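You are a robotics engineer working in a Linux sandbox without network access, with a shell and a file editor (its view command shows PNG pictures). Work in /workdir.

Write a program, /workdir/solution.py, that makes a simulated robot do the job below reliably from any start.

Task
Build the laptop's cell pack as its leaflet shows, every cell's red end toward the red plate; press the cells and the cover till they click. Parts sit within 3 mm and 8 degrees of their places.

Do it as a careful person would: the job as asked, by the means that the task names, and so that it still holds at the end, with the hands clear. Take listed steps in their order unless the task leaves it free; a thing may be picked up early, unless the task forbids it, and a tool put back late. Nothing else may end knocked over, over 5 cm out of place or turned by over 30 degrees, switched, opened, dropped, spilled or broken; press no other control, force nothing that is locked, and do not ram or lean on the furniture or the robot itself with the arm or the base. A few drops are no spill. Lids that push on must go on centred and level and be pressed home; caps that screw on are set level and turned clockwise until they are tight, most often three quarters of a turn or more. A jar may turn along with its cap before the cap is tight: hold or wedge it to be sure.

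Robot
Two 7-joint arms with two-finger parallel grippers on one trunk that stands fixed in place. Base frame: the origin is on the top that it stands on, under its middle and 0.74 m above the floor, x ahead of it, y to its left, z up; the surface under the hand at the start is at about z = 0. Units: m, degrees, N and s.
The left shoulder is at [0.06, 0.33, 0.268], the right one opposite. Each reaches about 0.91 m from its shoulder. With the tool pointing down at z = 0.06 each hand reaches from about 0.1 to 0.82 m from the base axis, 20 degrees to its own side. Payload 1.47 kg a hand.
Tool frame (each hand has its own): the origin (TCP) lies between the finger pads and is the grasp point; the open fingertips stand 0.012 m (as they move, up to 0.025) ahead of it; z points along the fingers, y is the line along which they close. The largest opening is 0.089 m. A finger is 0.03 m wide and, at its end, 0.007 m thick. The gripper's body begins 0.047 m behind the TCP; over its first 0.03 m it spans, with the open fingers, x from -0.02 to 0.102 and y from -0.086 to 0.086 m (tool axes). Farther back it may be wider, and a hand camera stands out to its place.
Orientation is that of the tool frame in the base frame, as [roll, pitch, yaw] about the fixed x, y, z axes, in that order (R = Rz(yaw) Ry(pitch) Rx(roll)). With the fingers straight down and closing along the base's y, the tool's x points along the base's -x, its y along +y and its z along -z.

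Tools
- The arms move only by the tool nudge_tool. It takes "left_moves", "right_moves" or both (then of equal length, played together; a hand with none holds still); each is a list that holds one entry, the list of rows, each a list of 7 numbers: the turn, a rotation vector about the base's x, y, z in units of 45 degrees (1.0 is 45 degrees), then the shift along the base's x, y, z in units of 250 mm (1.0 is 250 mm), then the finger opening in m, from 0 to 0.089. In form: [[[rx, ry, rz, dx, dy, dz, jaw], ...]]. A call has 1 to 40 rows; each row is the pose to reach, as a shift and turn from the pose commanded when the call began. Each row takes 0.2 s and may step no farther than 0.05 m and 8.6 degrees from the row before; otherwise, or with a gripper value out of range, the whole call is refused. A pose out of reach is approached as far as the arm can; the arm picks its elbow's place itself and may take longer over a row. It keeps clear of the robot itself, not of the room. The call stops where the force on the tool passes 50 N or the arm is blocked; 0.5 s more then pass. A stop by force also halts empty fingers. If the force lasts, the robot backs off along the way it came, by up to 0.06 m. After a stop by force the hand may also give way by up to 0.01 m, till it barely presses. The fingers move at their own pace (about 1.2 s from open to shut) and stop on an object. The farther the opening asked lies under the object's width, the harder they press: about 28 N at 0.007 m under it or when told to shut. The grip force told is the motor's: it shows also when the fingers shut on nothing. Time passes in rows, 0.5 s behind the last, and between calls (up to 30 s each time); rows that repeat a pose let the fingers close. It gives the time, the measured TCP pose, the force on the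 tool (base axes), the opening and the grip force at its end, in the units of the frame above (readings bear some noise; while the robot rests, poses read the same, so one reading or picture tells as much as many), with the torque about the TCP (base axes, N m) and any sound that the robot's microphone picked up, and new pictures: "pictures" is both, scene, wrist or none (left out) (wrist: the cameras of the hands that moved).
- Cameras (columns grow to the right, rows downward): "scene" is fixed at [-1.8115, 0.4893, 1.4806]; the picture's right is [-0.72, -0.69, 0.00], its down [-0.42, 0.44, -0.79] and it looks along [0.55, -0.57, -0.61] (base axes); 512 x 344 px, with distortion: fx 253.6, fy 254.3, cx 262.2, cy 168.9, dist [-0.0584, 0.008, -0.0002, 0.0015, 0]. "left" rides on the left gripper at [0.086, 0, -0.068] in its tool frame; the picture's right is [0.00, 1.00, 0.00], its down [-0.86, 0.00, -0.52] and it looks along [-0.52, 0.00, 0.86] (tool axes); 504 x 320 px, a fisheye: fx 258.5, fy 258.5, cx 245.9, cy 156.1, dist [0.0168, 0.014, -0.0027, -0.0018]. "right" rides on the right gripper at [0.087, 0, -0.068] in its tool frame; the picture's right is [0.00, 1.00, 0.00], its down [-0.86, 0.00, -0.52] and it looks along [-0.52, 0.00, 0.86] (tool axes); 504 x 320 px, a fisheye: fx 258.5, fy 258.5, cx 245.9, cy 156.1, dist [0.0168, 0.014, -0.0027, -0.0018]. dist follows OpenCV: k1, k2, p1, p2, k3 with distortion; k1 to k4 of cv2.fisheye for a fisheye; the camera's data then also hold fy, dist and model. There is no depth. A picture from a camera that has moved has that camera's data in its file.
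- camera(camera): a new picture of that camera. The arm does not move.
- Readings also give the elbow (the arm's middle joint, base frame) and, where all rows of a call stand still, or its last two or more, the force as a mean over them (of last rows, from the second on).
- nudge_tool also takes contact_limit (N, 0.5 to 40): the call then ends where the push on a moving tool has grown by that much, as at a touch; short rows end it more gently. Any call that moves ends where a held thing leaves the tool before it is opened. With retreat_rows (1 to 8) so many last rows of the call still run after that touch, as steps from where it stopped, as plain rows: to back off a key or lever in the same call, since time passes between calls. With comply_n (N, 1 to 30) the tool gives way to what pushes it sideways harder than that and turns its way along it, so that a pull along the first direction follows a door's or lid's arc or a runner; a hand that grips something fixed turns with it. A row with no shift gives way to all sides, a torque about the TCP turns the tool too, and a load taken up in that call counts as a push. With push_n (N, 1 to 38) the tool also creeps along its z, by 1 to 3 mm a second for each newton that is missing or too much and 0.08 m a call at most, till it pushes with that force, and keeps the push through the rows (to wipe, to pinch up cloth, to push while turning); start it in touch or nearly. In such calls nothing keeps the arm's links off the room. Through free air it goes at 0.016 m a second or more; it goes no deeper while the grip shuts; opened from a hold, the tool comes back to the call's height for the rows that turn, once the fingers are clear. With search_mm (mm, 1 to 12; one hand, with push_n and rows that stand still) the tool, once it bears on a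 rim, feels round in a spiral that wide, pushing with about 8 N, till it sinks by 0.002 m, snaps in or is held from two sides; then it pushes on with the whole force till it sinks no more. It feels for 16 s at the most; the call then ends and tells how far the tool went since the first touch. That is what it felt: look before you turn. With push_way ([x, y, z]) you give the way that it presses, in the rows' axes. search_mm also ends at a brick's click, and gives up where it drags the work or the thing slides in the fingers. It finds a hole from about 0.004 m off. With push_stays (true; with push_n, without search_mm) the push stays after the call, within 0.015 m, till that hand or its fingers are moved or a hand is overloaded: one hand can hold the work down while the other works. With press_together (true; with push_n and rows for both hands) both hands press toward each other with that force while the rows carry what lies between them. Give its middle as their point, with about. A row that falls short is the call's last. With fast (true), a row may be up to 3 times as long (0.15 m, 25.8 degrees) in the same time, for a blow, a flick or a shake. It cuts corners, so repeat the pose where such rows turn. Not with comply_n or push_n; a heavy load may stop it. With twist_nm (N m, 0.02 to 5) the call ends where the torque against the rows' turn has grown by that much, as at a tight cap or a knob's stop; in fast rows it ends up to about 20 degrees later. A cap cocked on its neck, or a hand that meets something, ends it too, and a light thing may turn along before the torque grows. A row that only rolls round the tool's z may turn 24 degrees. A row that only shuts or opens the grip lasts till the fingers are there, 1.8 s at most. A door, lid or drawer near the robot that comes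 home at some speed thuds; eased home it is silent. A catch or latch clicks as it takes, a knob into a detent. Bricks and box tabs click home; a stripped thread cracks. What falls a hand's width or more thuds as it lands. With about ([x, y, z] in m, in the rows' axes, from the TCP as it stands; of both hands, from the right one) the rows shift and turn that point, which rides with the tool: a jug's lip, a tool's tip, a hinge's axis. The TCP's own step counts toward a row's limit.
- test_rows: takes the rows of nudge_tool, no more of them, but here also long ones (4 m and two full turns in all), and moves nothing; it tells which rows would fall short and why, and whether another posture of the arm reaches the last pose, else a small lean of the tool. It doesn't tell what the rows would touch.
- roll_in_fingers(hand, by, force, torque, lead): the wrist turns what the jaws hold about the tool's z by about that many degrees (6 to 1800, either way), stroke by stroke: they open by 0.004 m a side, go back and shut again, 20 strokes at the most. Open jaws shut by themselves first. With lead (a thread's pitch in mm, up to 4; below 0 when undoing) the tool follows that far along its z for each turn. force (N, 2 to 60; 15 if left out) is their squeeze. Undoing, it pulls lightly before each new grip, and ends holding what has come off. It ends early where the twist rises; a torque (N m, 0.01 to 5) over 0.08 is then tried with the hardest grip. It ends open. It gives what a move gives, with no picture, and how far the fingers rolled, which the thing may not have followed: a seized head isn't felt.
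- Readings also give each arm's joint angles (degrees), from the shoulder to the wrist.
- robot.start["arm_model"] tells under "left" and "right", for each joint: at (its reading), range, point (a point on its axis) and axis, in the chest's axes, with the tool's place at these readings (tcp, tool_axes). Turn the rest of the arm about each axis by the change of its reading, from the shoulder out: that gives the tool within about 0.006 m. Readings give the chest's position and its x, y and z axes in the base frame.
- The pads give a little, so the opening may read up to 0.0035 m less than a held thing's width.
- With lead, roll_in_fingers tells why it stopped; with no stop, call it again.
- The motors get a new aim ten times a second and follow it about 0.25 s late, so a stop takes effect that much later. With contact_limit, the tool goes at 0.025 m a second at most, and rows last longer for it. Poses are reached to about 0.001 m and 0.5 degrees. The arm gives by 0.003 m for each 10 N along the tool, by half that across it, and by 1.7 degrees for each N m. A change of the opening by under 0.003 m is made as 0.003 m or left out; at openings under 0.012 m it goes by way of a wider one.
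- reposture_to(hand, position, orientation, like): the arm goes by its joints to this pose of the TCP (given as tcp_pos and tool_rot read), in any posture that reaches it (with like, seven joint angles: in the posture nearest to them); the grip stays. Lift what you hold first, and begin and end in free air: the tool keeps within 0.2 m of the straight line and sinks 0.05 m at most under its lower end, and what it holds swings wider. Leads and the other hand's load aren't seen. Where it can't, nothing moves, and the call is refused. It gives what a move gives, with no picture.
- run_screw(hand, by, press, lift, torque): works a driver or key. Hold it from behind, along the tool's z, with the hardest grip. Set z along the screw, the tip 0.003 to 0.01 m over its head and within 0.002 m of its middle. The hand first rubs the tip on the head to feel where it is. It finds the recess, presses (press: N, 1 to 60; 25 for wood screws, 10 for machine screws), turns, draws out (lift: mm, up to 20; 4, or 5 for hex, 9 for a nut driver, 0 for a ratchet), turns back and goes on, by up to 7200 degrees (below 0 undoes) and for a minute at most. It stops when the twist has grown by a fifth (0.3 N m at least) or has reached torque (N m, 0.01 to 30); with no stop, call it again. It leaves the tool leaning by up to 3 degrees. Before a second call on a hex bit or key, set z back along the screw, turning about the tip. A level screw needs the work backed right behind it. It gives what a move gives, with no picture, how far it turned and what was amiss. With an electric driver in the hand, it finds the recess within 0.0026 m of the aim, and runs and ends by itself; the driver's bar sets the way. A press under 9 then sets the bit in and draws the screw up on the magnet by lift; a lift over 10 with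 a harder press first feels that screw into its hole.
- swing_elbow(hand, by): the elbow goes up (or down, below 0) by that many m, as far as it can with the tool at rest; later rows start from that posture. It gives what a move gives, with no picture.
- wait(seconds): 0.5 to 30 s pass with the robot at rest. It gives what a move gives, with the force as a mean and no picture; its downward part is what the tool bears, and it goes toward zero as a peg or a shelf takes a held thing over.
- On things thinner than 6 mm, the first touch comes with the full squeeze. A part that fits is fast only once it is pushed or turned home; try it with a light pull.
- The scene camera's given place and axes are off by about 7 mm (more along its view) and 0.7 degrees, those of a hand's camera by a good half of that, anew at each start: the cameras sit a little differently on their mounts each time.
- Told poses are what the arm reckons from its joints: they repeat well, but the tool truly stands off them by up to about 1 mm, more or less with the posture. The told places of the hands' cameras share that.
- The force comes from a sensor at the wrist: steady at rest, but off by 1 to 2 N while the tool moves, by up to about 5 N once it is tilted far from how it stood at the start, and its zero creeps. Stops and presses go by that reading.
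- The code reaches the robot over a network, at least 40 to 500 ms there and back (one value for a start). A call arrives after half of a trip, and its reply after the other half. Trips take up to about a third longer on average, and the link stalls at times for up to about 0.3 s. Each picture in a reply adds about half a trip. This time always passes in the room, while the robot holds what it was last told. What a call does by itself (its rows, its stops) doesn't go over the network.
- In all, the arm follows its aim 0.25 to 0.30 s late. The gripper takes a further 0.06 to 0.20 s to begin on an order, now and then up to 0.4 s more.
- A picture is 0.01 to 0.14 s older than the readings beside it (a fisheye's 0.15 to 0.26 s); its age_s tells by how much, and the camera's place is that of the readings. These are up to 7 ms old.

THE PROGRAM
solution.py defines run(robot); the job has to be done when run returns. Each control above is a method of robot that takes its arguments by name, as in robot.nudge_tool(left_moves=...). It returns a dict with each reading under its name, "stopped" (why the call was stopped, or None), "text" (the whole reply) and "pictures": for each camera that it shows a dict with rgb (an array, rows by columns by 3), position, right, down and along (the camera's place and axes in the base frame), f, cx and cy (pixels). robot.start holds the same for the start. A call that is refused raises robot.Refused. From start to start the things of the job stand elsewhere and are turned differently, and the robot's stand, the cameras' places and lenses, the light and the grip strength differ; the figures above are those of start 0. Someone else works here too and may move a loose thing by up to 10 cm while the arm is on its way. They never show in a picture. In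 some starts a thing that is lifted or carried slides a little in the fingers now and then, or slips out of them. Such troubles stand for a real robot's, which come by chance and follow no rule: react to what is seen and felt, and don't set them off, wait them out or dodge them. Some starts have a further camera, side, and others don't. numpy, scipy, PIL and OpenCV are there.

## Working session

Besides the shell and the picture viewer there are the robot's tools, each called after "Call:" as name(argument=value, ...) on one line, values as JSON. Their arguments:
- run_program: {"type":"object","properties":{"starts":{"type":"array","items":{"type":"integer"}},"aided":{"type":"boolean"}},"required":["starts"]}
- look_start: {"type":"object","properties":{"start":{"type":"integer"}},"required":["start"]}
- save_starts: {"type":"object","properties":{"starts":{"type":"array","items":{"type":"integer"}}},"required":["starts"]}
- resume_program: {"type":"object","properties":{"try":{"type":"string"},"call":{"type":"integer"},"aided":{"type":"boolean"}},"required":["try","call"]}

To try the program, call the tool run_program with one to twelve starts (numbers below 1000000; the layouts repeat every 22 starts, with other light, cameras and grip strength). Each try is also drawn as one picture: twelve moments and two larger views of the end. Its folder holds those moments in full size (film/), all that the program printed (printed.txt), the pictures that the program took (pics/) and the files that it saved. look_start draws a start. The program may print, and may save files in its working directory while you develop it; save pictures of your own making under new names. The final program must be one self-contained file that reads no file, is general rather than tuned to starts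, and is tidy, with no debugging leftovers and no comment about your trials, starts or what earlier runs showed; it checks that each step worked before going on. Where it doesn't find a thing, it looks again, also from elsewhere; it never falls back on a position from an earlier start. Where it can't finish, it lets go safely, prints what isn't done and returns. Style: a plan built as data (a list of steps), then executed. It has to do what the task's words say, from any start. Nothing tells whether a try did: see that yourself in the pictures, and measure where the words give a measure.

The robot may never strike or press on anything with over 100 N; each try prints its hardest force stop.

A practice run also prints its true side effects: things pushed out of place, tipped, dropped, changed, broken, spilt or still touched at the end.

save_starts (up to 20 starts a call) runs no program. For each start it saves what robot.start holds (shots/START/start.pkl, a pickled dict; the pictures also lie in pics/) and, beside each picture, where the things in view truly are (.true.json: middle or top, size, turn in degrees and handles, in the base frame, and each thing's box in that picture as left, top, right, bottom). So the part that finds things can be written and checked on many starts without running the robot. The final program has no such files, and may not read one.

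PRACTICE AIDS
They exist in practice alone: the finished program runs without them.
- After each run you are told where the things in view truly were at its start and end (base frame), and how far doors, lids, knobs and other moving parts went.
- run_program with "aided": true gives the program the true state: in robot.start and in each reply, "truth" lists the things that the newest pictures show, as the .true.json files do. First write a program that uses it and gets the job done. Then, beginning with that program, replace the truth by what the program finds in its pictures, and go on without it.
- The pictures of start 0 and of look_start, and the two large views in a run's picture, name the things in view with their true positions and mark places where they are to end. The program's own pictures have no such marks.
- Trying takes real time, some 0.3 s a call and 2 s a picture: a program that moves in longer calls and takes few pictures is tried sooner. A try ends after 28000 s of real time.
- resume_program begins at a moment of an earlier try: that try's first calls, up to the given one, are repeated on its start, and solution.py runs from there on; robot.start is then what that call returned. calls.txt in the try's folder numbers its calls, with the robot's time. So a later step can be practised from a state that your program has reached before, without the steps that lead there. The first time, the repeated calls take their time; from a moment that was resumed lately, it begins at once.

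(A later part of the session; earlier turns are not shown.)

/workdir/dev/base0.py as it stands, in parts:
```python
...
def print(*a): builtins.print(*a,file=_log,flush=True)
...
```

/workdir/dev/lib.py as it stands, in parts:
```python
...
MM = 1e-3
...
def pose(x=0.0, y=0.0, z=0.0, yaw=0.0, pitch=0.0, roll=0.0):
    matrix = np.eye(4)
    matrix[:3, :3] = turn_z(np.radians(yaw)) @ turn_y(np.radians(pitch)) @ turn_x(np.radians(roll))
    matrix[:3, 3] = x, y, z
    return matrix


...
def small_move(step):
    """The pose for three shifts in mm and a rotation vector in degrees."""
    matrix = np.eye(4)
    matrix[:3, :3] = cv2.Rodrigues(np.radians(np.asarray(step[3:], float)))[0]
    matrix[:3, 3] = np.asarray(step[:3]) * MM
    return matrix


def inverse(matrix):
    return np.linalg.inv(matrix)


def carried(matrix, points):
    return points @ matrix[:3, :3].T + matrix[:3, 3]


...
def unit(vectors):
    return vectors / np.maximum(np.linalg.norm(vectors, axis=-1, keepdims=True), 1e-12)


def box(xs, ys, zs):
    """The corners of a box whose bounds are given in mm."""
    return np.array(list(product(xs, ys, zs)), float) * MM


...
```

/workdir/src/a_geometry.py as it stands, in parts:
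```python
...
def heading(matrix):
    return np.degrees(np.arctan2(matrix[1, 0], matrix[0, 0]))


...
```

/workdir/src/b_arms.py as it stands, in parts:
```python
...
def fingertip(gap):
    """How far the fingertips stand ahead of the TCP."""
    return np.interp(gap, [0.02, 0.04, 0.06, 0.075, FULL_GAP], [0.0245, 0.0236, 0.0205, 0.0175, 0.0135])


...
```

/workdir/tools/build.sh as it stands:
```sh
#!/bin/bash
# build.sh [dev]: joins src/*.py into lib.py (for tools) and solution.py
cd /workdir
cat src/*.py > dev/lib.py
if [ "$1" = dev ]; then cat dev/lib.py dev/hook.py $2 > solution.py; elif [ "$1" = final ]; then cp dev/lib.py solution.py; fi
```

```bash
cd /workdir && cat > src/d_vision.py <<'E'
# ---------------------------------------------------------------- pictures

TABLE_COLOUR = np.array([48.0, 90.0, 90.0], np.float32)
CAMERA_MOUNT = pose(0.0865, 0, -0.0685, pitch=-31.13) @ pose(yaw=90)

# For each paint: the mix of red, green and blue in which it stands out, and the least step that counts as an edge.
PAINTS = {'green': ((0, 1, -1), 10), 'red': ((1, -1.2, 0), 18), 'pink': ((1, -1, 0), 18),
          'white': ((0.1, 0.5, 0.4), 22), 'black': ((-0.33, -0.33, -0.33), 14), 'case': ((0.75, -0.5, -0.5), 7)}


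def ramp(values, low, high):
    return np.clip((values - low) / (high - low), 0, 1)


def sample(image, pixels):
    pixels = pixels.astype(np.float32)
    return cv2.remap(image, pixels[..., 0], pixels[..., 1], cv2.INTER_LINEAR, borderMode=cv2.BORDER_REPLICATE)


class View:
    """A picture of a hand's camera, its colours balanced by the table's."""

    def __init__(self, picture, tool, mount, covers=()):
        self.tool, self.mount = tool, mount
        self.covers = list(covers)
        self.focal = np.array([picture['f'], picture['fy']])
        self.centre = np.array([picture['cx'], picture['cy']])
        self.lens = np.r_[1.0, picture['dist']]
        rgb = picture['rgb'].astype(np.float32)
        red, green, blue = cv2.split(cv2.GaussianBlur(rgb, (0, 0), 1.5))
        table = (green > 1.3 * red) & (blue > 1.25 * red) & (blue > 0.8 * green) & (green > 25)
        self.rgb = rgb * (TABLE_COLOUR / np.median(rgb[table], 0) if table.sum() > 500 else 1.0)
        self.size = np.array(rgb.shape[1::-1])

    @property
    def camera(self):
        return self.tool @ self.mount

    def pixels(self, points, camera=None):
        seen = carried(inverse(self.camera if camera is None else camera), points)
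        off_axis = np.maximum(np.hypot(seen[..., 0], seen[..., 1]), 1e-9)
        angle = np.minimum(np.arctan2(off_axis, seen[..., 2]), 1.45)
        scale = angle * np.polyval(self.lens[::-1], angle ** 2) / off_axis
        return self.centre + self.focal * seen[..., :2] * scale[..., None]

    def shows(self, points, border=6):
        """Which points lie in the picture with nothing of the robot in front of them."""
        pixels = self.pixels(points)
        shown = ((pixels > border) & (pixels < self.size - border)).all(-1)
        shown &= np.linalg.norm(pixels - self.centre, axis=-1) < 0.55 * self.size[0]
        for shape, place in self.covers:
            shown[shown] = ~shape.hides(place, self.camera[:3, 3], points[shown])
        return shown

    def paint(self, name):
        return self.rgb @ np.float32(PAINTS[name][0])

    def classes(self):
        """How much each pixel looks like each of the job's colours, from 0 to 1."""
        red, green, blue = cv2.split(np.log(cv2.GaussianBlur(self.rgb, (0, 0), 0.7) + 3))
        warm, cold, light = red - green, blue - green, green - np.log(TABLE_COLOUR[1])
        grey = ramp(abs(warm), 0.32, 0.18) * ramp(abs(cold + 0.04), 0.3, 0.2)
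        return {'table': ramp(warm, -0.25, -0.42) * ramp(cold, -0.28, -0.16),
                'green': ramp(warm, -0.15, -0.4) * ramp(cold, -0.16, -0.3),
                'red': ramp(warm - cold, 0.45, 0.75) * ramp(warm, 0.25, 0.5),
                'pink': ramp(warm, 0.15, 0.28) * ramp(warm - cold, 0.6, 0.45) * ramp(cold, -0.08, 0.0),
                'white': grey * ramp(light, 0.15, 0.45),
                'dark': ramp(warm, -0.42, -0.25) * ramp(light, 0.0, -0.35)}


# ---------------------------------------------------------------- shapes, and fitting them to pictures

class Solid:
    """A convex body. With a paint, its outline is looked for; without one, it only hides what lies behind it."""

    def __init__(self, corners, paint=None, spacing=2.5 * MM):
        hull = ConvexHull(corners)
        self.corners, self.paint, self.faces = corners, paint, hull.equations
        self.planes = np.unique(hull.equations.round(9), axis=0)
        points, directions, faces = [], [], []
        for face, k in product(range(len(hull.simplices)) if paint else (), range(3)):
            other = hull.neighbors[face, k]
            if face < other and not np.allclose(self.faces[face], self.faces[other], atol=1e-7):
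                start, end = corners[np.delete(hull.simplices[face], k)]
                length = np.linalg.norm(end - start)
                count = int(np.ceil(length / spacing)) if length > 0.3 * MM else 0
                for share in (np.arange(count) + 0.5) / max(count, 1):
                    points.append(start + share * (end - start))
                    directions.append((end - start) / length)
                    faces.append((face, other))
        self.points, self.directions, self.sides = np.array(points), np.array(directions), np.array(faces)

    def outline(self, eye):
        """Points on the outline as seen from the eye, the outline's direction there and the way out of it."""
        facing = (self.faces[:, :3] @ eye + self.faces[:, 3] > 0)[self.sides]
        on = facing[:, 0] != facing[:, 1]
        outward = unit(np.cross(self.directions[on], self.points[on] - eye))
        outward *= np.sign(((self.points[on] - self.corners.mean(0)) * outward).sum(1, keepdims=True))
        return self.points[on], self.directions[on], outward

    def hides(self, eye, points, grown=0.0):
        at_eye = self.planes[:, :3] @ eye + self.planes[:, 3] - grown
        at_points = points @ self.planes[:, :3].T + self.planes[:, 3] - grown
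        with np.errstate(divide='ignore', invalid='ignore'):
            crossing = at_eye / (at_eye - at_points)
        enters = np.where((at_eye > 0) & (at_points <= 0), crossing, 0.0).max(-1)
        leaves = np.where((at_eye <= 0) & (at_points > 0), crossing, 1.0).min(-1)
        return (enters < leaves) & ~((at_eye > 0) & (at_points > 0)).any(-1)


class Shape:
    """Solids that move as one."""

    def __init__(self, *solids, margin=1.2 * MM):
        self.solids, self.margin = solids, margin

    def hides(self, place, eye, points):
        eye, points = carried(inverse(place), eye), carried(inverse(place), points)
        return np.any([solid.hides(eye, points, self.margin) for solid in self.solids], 0)

    def outline(self, eye):
        found = []
        for solid in (solid for solid in self.solids if solid.paint):
            points, directions, outward = solid.outline(eye)
            beside = points + 0.6 * MM * outward + 0.3 * MM * unit(eye - points)
            clear = np.ones(len(points), bool)
            for other in self.solids:
                if other is not solid:
                    clear &= ~other.hides(eye, points + 0.3 * MM * unit(eye - points), -0.05 * MM)
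                    if other.paint in (None, solid.paint):
                        clear &= ~other.hides(eye, beside, 0.1 * MM)
            found.append((points[clear], directions[clear], outward[clear], np.full(clear.sum(), solid.paint)))
        return [np.concatenate(column) for column in zip(*found)]


@dataclass
class Edges:
    """Outline points of a shape, and the edges that a picture has across them."""
    view: View
    points: np.ndarray
    normals: np.ndarray
    found: np.ndarray
    clear: np.ndarray
    paints: np.ndarray

    def misses(self, place, camera=None):
        return ((self.view.pixels(carried(place, self.points), camera) - self.found) * self.normals).sum(1)


def find_edges(view, shape, place, reach, covers=()):
    """Looks for edges of the right paint within so many pixels of the shape's outline."""
    eye = view.camera[:3, 3]
    points, directions, outward, paints = shape.outline(carried(inverse(place), eye))
    shown = view.shows(carried(place, points))
    for cover, cover_place in covers:
        shown &= ~cover.hides(cover_place, eye, carried(place, points))
    points, directions, outward, paints = points[shown], directions[shown], outward[shown], paints[shown]
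    pixels = view.pixels(carried(place, points))
    along = unit(view.pixels(carried(place, points + MM * directions)) - pixels)
    normals = along[:, ::-1] * [1, -1]
    normals *= np.sign(((view.pixels(carried(place, points + MM * outward)) - pixels) * normals).sum(1))[:, None]
    offsets = np.arange(-reach - 1.5, reach + 1.6, 0.5)
    across = pixels[:, None] + offsets[:, None] * normals[:, None]
    steps = np.zeros((len(points), len(offsets) - 4))
    for paint in set(paints):
        mine = paints == paint
        image = view.paint(paint)
        profile = sum(sample(image, across[mine] + k * along[mine, None]) for k in (-1.2, 0, 1.2)) / 3
        steps[mine] = (profile[:, :-4] + profile[:, 1:-3] - profile[:, 3:-1] - profile[:, 4:]) / PAINTS[paint][1]
    offsets = offsets[2:-2]
    peaks = (steps[:, 1:-1] >= steps[:, :-2]) & (steps[:, 1:-1] > steps[:, 2:])
    best = (peaks * np.maximum(steps[:, 1:-1], 0) / (1 + (offsets[1:-1] / reach) ** 2)).argmax(1) + 1
    rows = np.arange(len(points))
    before, peak, after = (steps[rows, best + k] for k in (-1, 0, 1))
    offset = offsets[best] + 0.25 * np.clip((after - before) / np.maximum(2 * peak - before - after, 1e-6), -1, 1)
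    return Edges(view, points, normals, pixels + offset[:, None] * normals, peaks[rows, best - 1] & (peak > 1), paints)


def solve(misses, start, slack, scale):
    """Robust least squares. The unknowns are expected within their slack of zero; scale is an ordinary miss."""
    values, free = np.array(start, float), np.flatnonzero(slack)
    firmness = 1 / np.asarray(slack, float)[free] ** 2
    missed = misses(values)
    slopes = np.stack([(misses(values + 0.01 * np.eye(len(values))[k]) - missed) / 0.01 for k in free], 1)
    step = np.zeros(len(free))
    for _ in range(6):
        weights = 1 / (1 + ((missed + slopes @ step) / scale) ** 2) ** 2 / max(1.0, scale) ** 2
        normal = slopes.T @ (slopes * weights[:, None]) + np.diag(firmness)
        step = -np.linalg.solve(normal, slopes.T @ (weights * missed) + firmness * values[free])
    values[free] += step
    spread = np.zeros(len(values))
    spread[free] = np.sqrt(np.diag(np.linalg.inv(normal)))
    return values, spread


@dataclass
class Fit:
    place: np.ndarray
    match: float
    count: int
    spread: np.ndarray


def fit(views, shape, guess, slack, reaches=(8, 4, 2, 2), covers=()):
    """Moves a shape from the guess till its outline lies on the pictures' edges. The slack is in mm and degrees."""
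    values, slack = np.zeros(7), np.r_[slack, 0.3]
    for reach in reaches:
        edges = [find_edges(view, shape, guess @ small_move(values[:6]), reach, covers) for view in views]

        def misses(trial):
            place = guess @ small_move(trial[:6])
            return np.concatenate([each.misses(place)[each.clear] for each in edges]) + trial[6]

        values, spread = solve(misses, values, slack, 0.5 * reach)
    count = sum(len(each.points) for each in edges)
    return Fit(guess @ small_move(values[:6]), (abs(misses(values)) < 1.0).sum() / max(count, 1), count, spread[:6])


E
tools/build.sh
cat > tools/vis.py <<'E'
import sys; sys.path.insert(0,'/workdir/dev')
from lib import *
import pickle
np.set_printoptions(precision=2,suppress=True,linewidth=170)
def tool_of(p,r):
    m=np.eye(4); m[:3,:3]=Rotation.from_euler('xyz',r,degrees=True).as_matrix(); m[:3,3]=p; return m
def he_mount(x):
    m=CAMERA_MOUNT@small_move([0,0,0,*x[3:6]]); m[:3,3]+=np.array(x[:3])*MM; return m
def draw(view,items,k=2,crop=None,g=.7,rot=True):
    im=(255*np.clip(view.rgb[...,::-1]/255,0,1)**g).astype(np.uint8)
    im=cv2.resize(im,None,fx=k,fy=k,interpolation=cv2.INTER_CUBIC); allp=[]
    for shape,place,covers in items:
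        e=find_edges(view,shape,place,2,covers); px=view.pixels(carried(place,e.points)); m=e.misses(place); allp.append(px)
        for p,c,d in zip(px,e.clear,m):
            cv2.circle(im,tuple(int(round(v*16)) for v in (p+.5)*k-.5),14,(0,255,255) if c and abs(d)<1 else (255,0,255),-1,cv2.LINE_AA,4)
    if crop:
        p=np.vstack(allp); c=(p.min(0)+p.max(0))/2*k if len(p) else np.zeros(2)
        im=cv2.getRectSubPix(im,crop,(float(round(c[0])),float(round(c[1]))))
    return im[::-1,::-1].copy() if rot else im
def grid(ims,cols,f='/workdir/tmp/m.png'):
    h=max(i.shape[0] for i in ims); w=max(i.shape[1] for i in ims); M=np.zeros((-(-len(ims)//cols)*h,cols*w,3),np.uint8)
    for k,i in enumerate(ims): M[k//cols*h:k//cols*h+i.shape[0],k%cols*w:k%cols*w+i.shape[1]]=i
    cv2.imwrite(f,M)
def label(im,t):
    cv2.putText(im,t,(3,14),0,.45,(0,0,0),3); cv2.putText(im,t,(3,14),0,.45,(255,255,255),1); return im
E
cat > tools/v0.py <<'E'
from vis import *
views,HE=pickle.load(open('tmp/views.pkl','rb'))
# side-on close crops of the shell's end and side, for its profile
A=pickle.load(open('runs/007_start19/shots.pkl','rb'))
x=HE[19,'right']; t=[t for t in A[0]['truth'] if 'lower' in t['name']][0]
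S=pose(t['centre'][0]+x[6]*MM,t['centre'][1]+x[7]*MM,0,yaw=t['yaw']+x[8])
ims=[]
for s in A:
    v=View(s['pic'],tool_of(s['tcp'],s['rot']),he_mount(x)); eye=carried(inverse(S),v.camera[:3,3]); print(eye*1e3)
    if abs(eye[1])>.05:
        y=np.sign(eye[1])*.029; X,Z=np.meshgrid(np.arange(.07,.125,.00007),np.arange(.02,-.008,-.00007)); P=np.stack([X,0*X+y,Z],-1)
    else:
        Y,Z=np.meshgrid(np.arange(-.015,.04,.00007),np.arange(.02,-.008,-.00007)); P=np.stack([0*Y+.109,Y,Z],-1)
    im=sample((255*np.clip(v.rgb[...,::-1]/255,0,1)**.5).astype(np.uint8),v.pixels(carried(S,P)))
    for z in(0,.005,.01): im[int((.02-z)/.00007),::6]=(0,255,255)
    c=int((.109-.07)/.00007) if abs(eye[1])>.05 else int(.044/.00007); im[::6,c]=(0,255,255)
    ims.append(im)
grid(ims,2)
E
python3 tools/v0.py
```

```text
[ -5.37 -67.74  61.73]
[ 85.06 -67.6   61.42]
[ 30.15  -1.67 115.96]
[183.13  -4.74  61.35]
[111.71  15.69 103.8 ]
[ 45.17  32.77 103.45]
[64.84 74.39 60.64]
```

View /workdir/tmp/m.png

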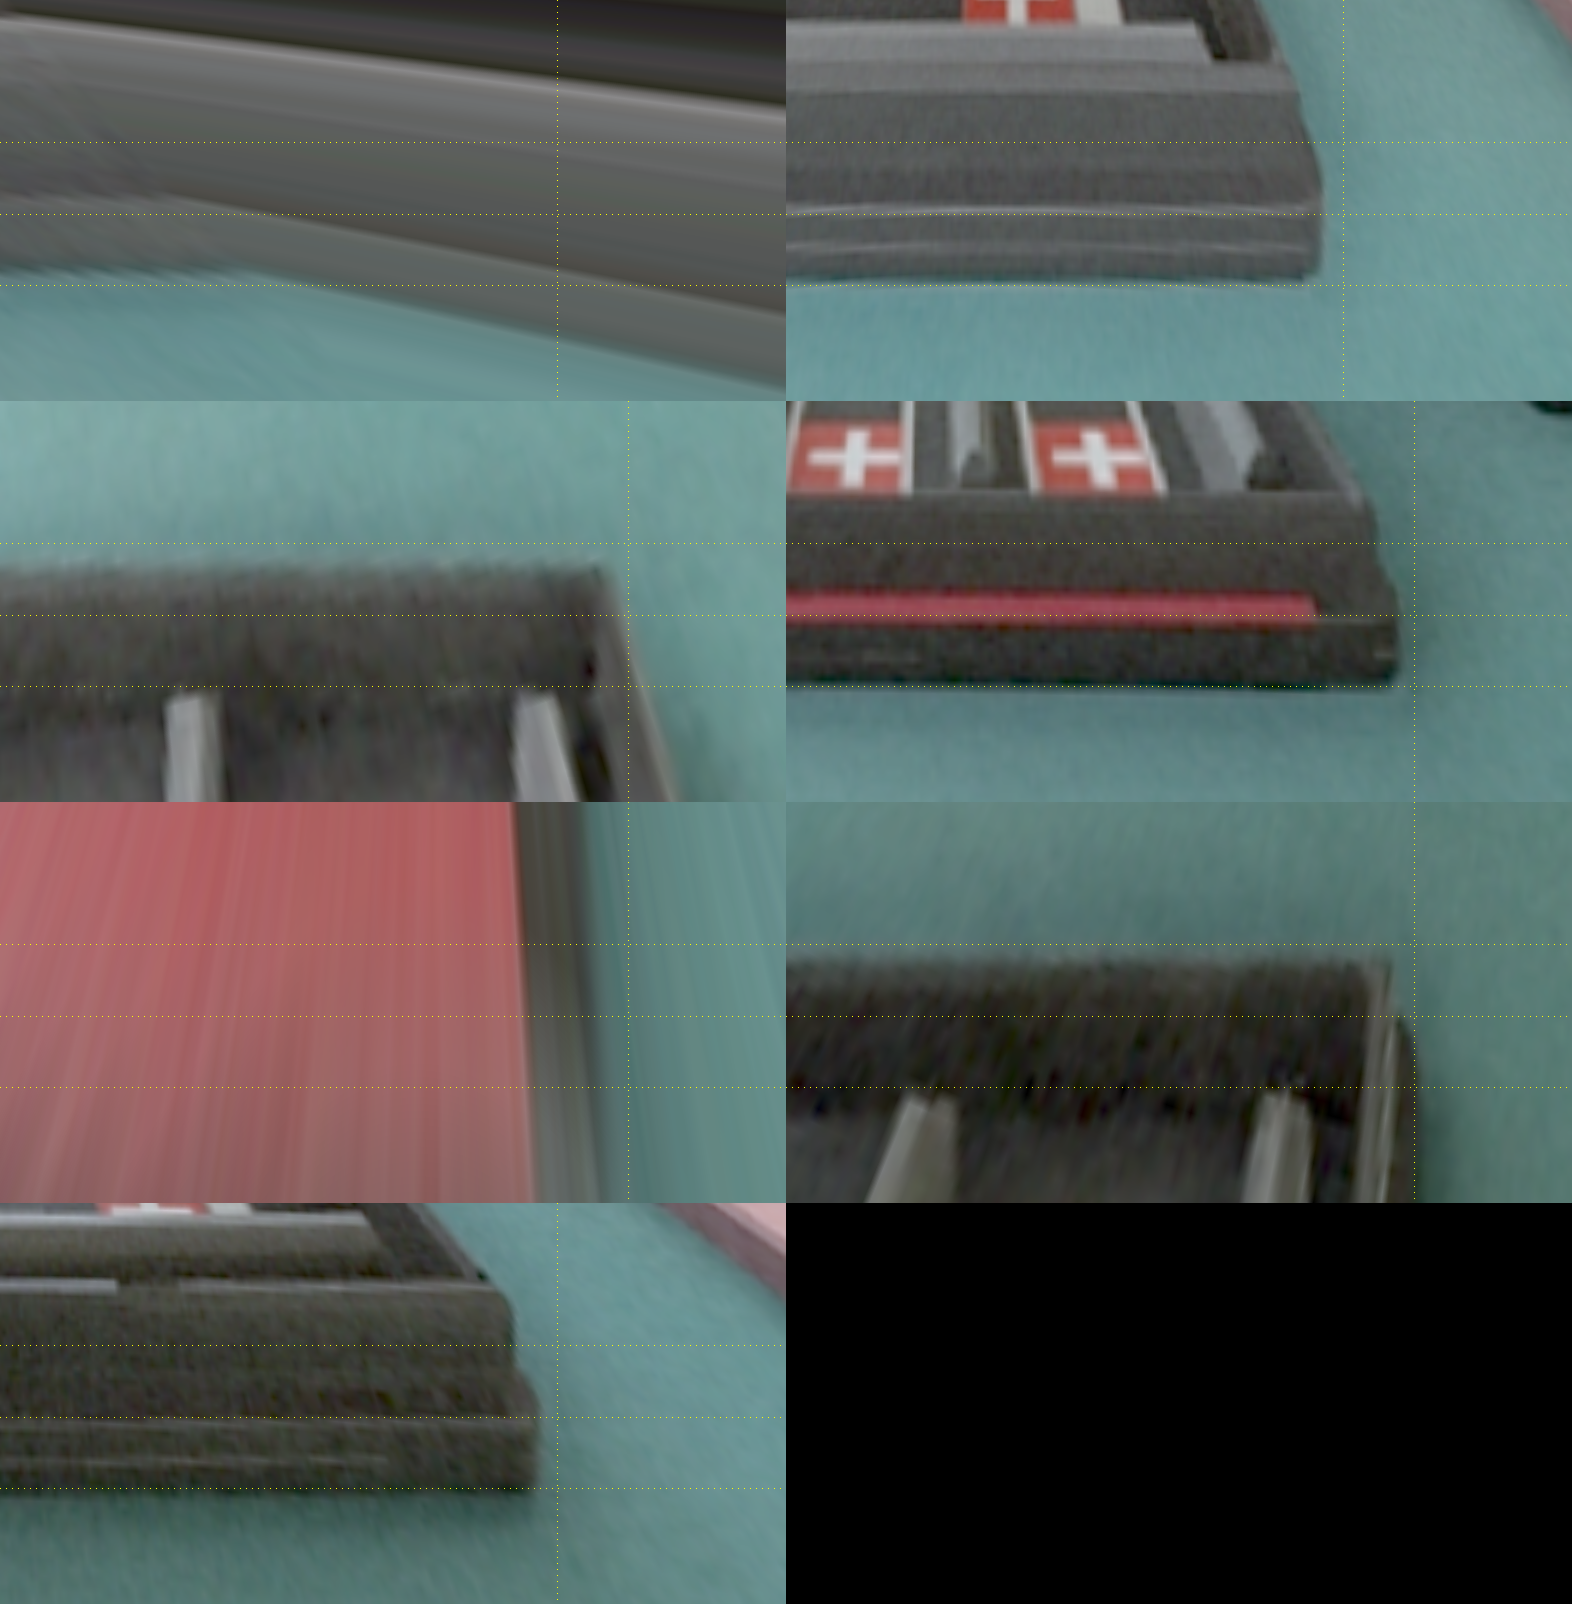

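```bash
cd /workdir && cat > src/e_shapes.py <<'E'
def disc(x, radius):
    """A ring of corners about the x axis; in mm."""
    angles = np.arange(24) * np.pi / 12
    return np.stack([np.full(24, x), radius * np.cos(angles), radius * np.sin(angles)], 1) * MM


def slab(half_length, half_width, zs, corner):
    """The corners of a flat box with cut-off upright edges; in mm."""
    return np.vstack([box((-half_length, half_length), (corner - half_width, half_width - corner), zs),
                      box((corner - half_length, half_length - corner), (-half_width, half_width), zs)])


def hand_shape(gap):
    """What the fingers and the gripper's body hide, in the tool's frame."""
    tip, half = fingertip(gap) / MM, gap / MM / 2
    solids = [Solid(box((-38, 38), (-52, 52), (-60, -46)))]
    for way in (1, -1):
        solids += [Solid(box((-15, 15), (way * half, way * (half + 7)), (tip - 14, tip))),
                   Solid(box((-15, 15), (way * half, way * (half + 12)), (tip - 45, tip - 13))),
                   Solid(np.vstack([box((-19, 19), (way * (half + 1), way * (half + 18)), (tip - 44, tip - 35)),
                                    box((-19, 19), (way * 8, way * (54 + 0.8 * half)), (tip - 76, tip - 72))]))]
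    return Shape(*solids)


def shell_shape(a=108.6, b=28.7, h=4.5, la=107.5, lb=27.2, lh=12, mx=17.45, my=-1.0, dy=11.1, dx=69, mz=2.3, sq=5.6, pl=4.2, pw=1.0, z0=0.3):
    solids = [Solid(slab(a, b, (z0, h), 1), 'case', 4 * MM), Solid(box((-la, la), (-lb, lb), (h - 0.1, lh)), 'case', 4 * MM)]
    return solids


def mark_shape(mx=17.45, my=-1.0, dy=11.1, dx=69, mz=2.3, sx=5.6, sy=5.6, pl=4.2, pw=1.0):
    solids = []
    for i, j in product((-1, 0, 1), (-1, 1)):
        middle = np.array([dx * i + mx, my + dy * j, mz]) * MM
        solids += [Solid(middle + box((-sx, sx), (-sy, sy), (-0.03, -0.02)), 'red'),
                   Solid(middle + box((-pl, pl), (-pw, pw), (-0.01, 0)), 'white', 1.5 * MM),
                   Solid(middle + box((-pw, pw), (-pl, pl), (-0.01, 0)), 'white', 1.5 * MM)]
    return solids
E
tools/build.sh
cat > tools/v1.py <<'E'
from vis import *
A=pickle.load(open('runs/006_start19/shots.pkl','rb')); HE=pickle.load(open('tmp/views.pkl','rb'))[1]
ims=[]
for s in [s for s in A if s['tag']!='shell' and s['hand']=='right']+[[s for s in A if s['tag']!='shell' and s['hand']=='left'][2]]:
    v=View(s['pic'],tool_of(s['tcp'],s['rot']),he_mount(HE[19,s['hand']]))
    u=np.stack(np.meshgrid(np.arange(504.),np.arange(320.)),-1)
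    d=(u-v.centre)/v.focal; r=np.linalg.norm(d,axis=-1,keepdims=True); th=r/(1+v.lens[1]*r**2+v.lens[2]*r**4)
    P=carried(v.camera,np.concatenate([d/np.maximum(r,1e-9)*np.sin(th),np.cos(th)],-1))
    m=hand_shape(s['gap']).hides(v.tool,v.camera[:3,3],P.reshape(-1,3)).reshape(320,504)
    im=(255*np.clip(v.rgb[...,::-1]/255,0,1)**.6).astype(np.uint8)
    im[cv2.morphologyEx(m.astype(np.uint8),cv2.MORPH_GRADIENT,np.ones((2,2)))>0]=(0,255,255)
    ims.append(cv2.resize(im[::-1,::-1][:200],None,fx=1.7,fy=1.7))
grid(ims,2)
E
python3 tools/v1.py
```

```text
(no output)
```

View /workdir/tmp/m.png

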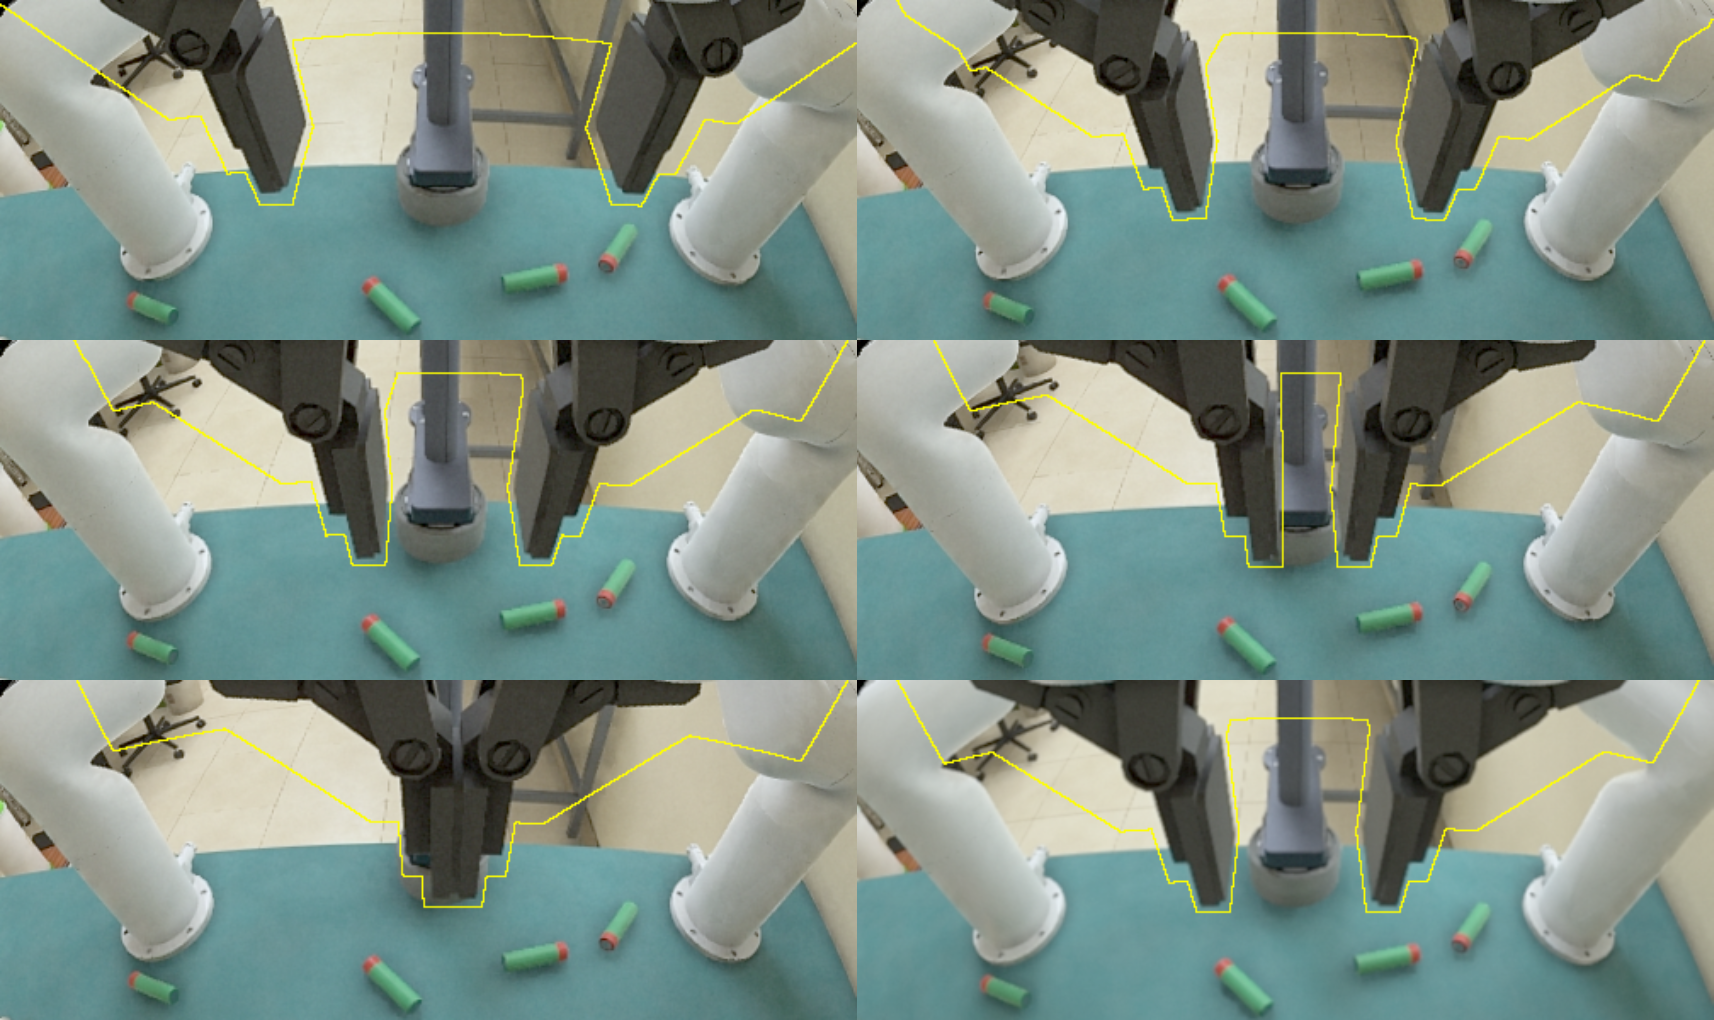

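```bash
cd /workdir && python3 - <<'E'
s=open('src/e_shapes.py').read()
s=s.replace("box((-38, 38), (-52, 52), (-60, -46))","box((-36, 36), (-50, 50), (-60, -49))")
s=s.replace("""box((-19, 19), (way * (half + 1), way * (half + 18)), (tip - 44, tip - 35)),
                                    box((-19, 19), (way * 8, way * (54 + 0.8 * half)), (tip - 76, tip - 72))""","""box((-15, 15), (way * (half + 1), way * (half + 15)), (tip - 46, tip - 38)),
                                    box((-15, 15), (way * (half + 1), way * (half + 48)), (tip - 76, tip - 68))""")
open('src/e_shapes.py','w').write(s)
E
tools/build.sh
cat > tools/v2.py <<'E'
from vis import *
import time
HE=pickle.load(open('tmp/views.pkl','rb'))[1]
V=[]
RIBS=[Solid(box((-101.5,101.5),(y-1.2,y+1.2),(2,11))) for y in(20.2,-2,-24.2)]+[Solid(box((x-.7,x+.7),(-27,27),(2,12))) for x in(-106.8,106.8)]
class Two:
    def __init__(s,*shapes): s.shapes=shapes
    def outline(s,eye): return [np.concatenate(c) for c in zip(*[h.outline(eye) for h in s.shapes])]
for st,run in ((11,6),(17,6),(19,6),(19,7)):
    A=pickle.load(open(f'runs/00{run}_start{st}/shots.pkl','rb')); t=[t for t in A[0]['truth'] if 'lower' in t['name']][0]
    for s in A:
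        if run==6 and s['tag']!='shell': continue
        x=HE[st,s['hand']]; S=pose(t['centre'][0]+x[6]*MM,t['centre'][1]+x[7]*MM,0,yaw=t['yaw']+x[8]); T=tool_of(s['tcp'],s['rot'])
        V.append([View(s['pic'],T,he_mount(x),[(hand_shape(s['gap']),T)]),S])
V=V[:72:2]+V[72:]
def cost(shape):
    c=0;n=0
    for v,S in V:
        e=find_edges(v,shape,S,2); m=e.misses(S)[e.clear]; c+=np.log1p((m/.4)**2).sum(); n+=len(m)
    return c/n
def tune(make,p,keys,step=.25):
    for k in keys:
        c=[cost(make(**{**p,k:p[k]+d})) for d in(-step,0,step)]
        den=c[0]+c[2]-2*c[1]; d=np.clip(step*.5*(c[0]-c[2])/den,-2*step,2*step) if den>0 else step*np.sign(c[0]-c[2])
        p[k]=round(float(p[k]+d),2)
    print(p,round(c[1],3),flush=True)
pm=dict(mx=17.45,my=-1.0,dy=11.1,dx=69,mz=2.3,sx=5.6,sy=5.6,pl=4.2,pw=1.0)
po=dict(a=108.6,b=28.7,h=4.5,la=107.5,lb=27.2,lh=12,z0=.3)
mk=lambda **p:Shape(*mark_shape(**p),*RIBS); ol=lambda **p:Shape(*shell_shape(**p))
t=time.time()
for it in range(3):
    tune(mk,pm,['sx','sy','pl','pw','mx','my','mz','dx','dy']); tune(ol,po,list(po))
    sh=Two(mk(**pm),ol(**po)); r=[]
    for it in V:
        f=fit([it[0]],sh,it[1],[1,1,.3,.1,.1,1],(2,2)); d=inverse(it[1])@f.place; r.append([*d[:3,3]*1e3,heading(d),f.match,f.count]); it[1]=f.place
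    print(np.mean(r,0),np.std(r,0),time.time()-t)
grid([draw(v,[(sh,S,())],2,(900,400)) for v,S in V[3::6]],2)
E
python3 tools/v2.py
```

```text
{'mx': 17.95, 'my': -0.91, 'dy': 11.1, 'dx': 68.96, 'mz': 2.06, 'sx': 5.85, 'sy': 5.65, 'pl': 3.7, 'pw': 0.99} 0.872
{'a': 108.35, 'b': 28.95, 'h': 4.75, 'la': 107.25, 'lb': 26.7, 'lh': 11.75, 'z0': 0.05} 1.231
[  0.02  -0.04  -0.07  -0.01   0.79 441.95] [ 0.22  0.19  0.21  0.07  0.05 90.1 ] 35.372612953186035
{'mx': 18.01, 'my': -0.75, 'dy': 11.08, 'dx': 69.0, 'mz': 2.18, 'sx': 5.35, 'sy': 6.01, 'pl': 4.2, 'pw': 0.96} 0.661
{'a': 108.2, 'b': 28.95, 'h': 4.76, 'la': 106.81, 'lb': 26.67, 'lh': 11.55, 'z0': -0.09} 0.845
[  0.02   0.02  -0.05   0.01   0.83 458.26] [ 0.1   0.06  0.09  0.02  0.06 93.08] 70.20788836479187
{'mx': 17.99, 'my': -0.81, 'dy': 11.08, 'dx': 68.99, 'mz': 2.23, 'sx': 5.41, 'sy': 5.88, 'pl': 3.98, 'pw': 0.96} 0.567
{'a': 108.09, 'b': 28.96, 'h': 4.71, 'la': 106.68, 'lb': 26.78, 'lh': 11.48, 'z0': -0.25} 0.777
[  0.02  -0.    -0.05   0.     0.85 458.74] [ 0.04  0.04  0.07  0.03  0.06 91.61] 103.69222521781921
```

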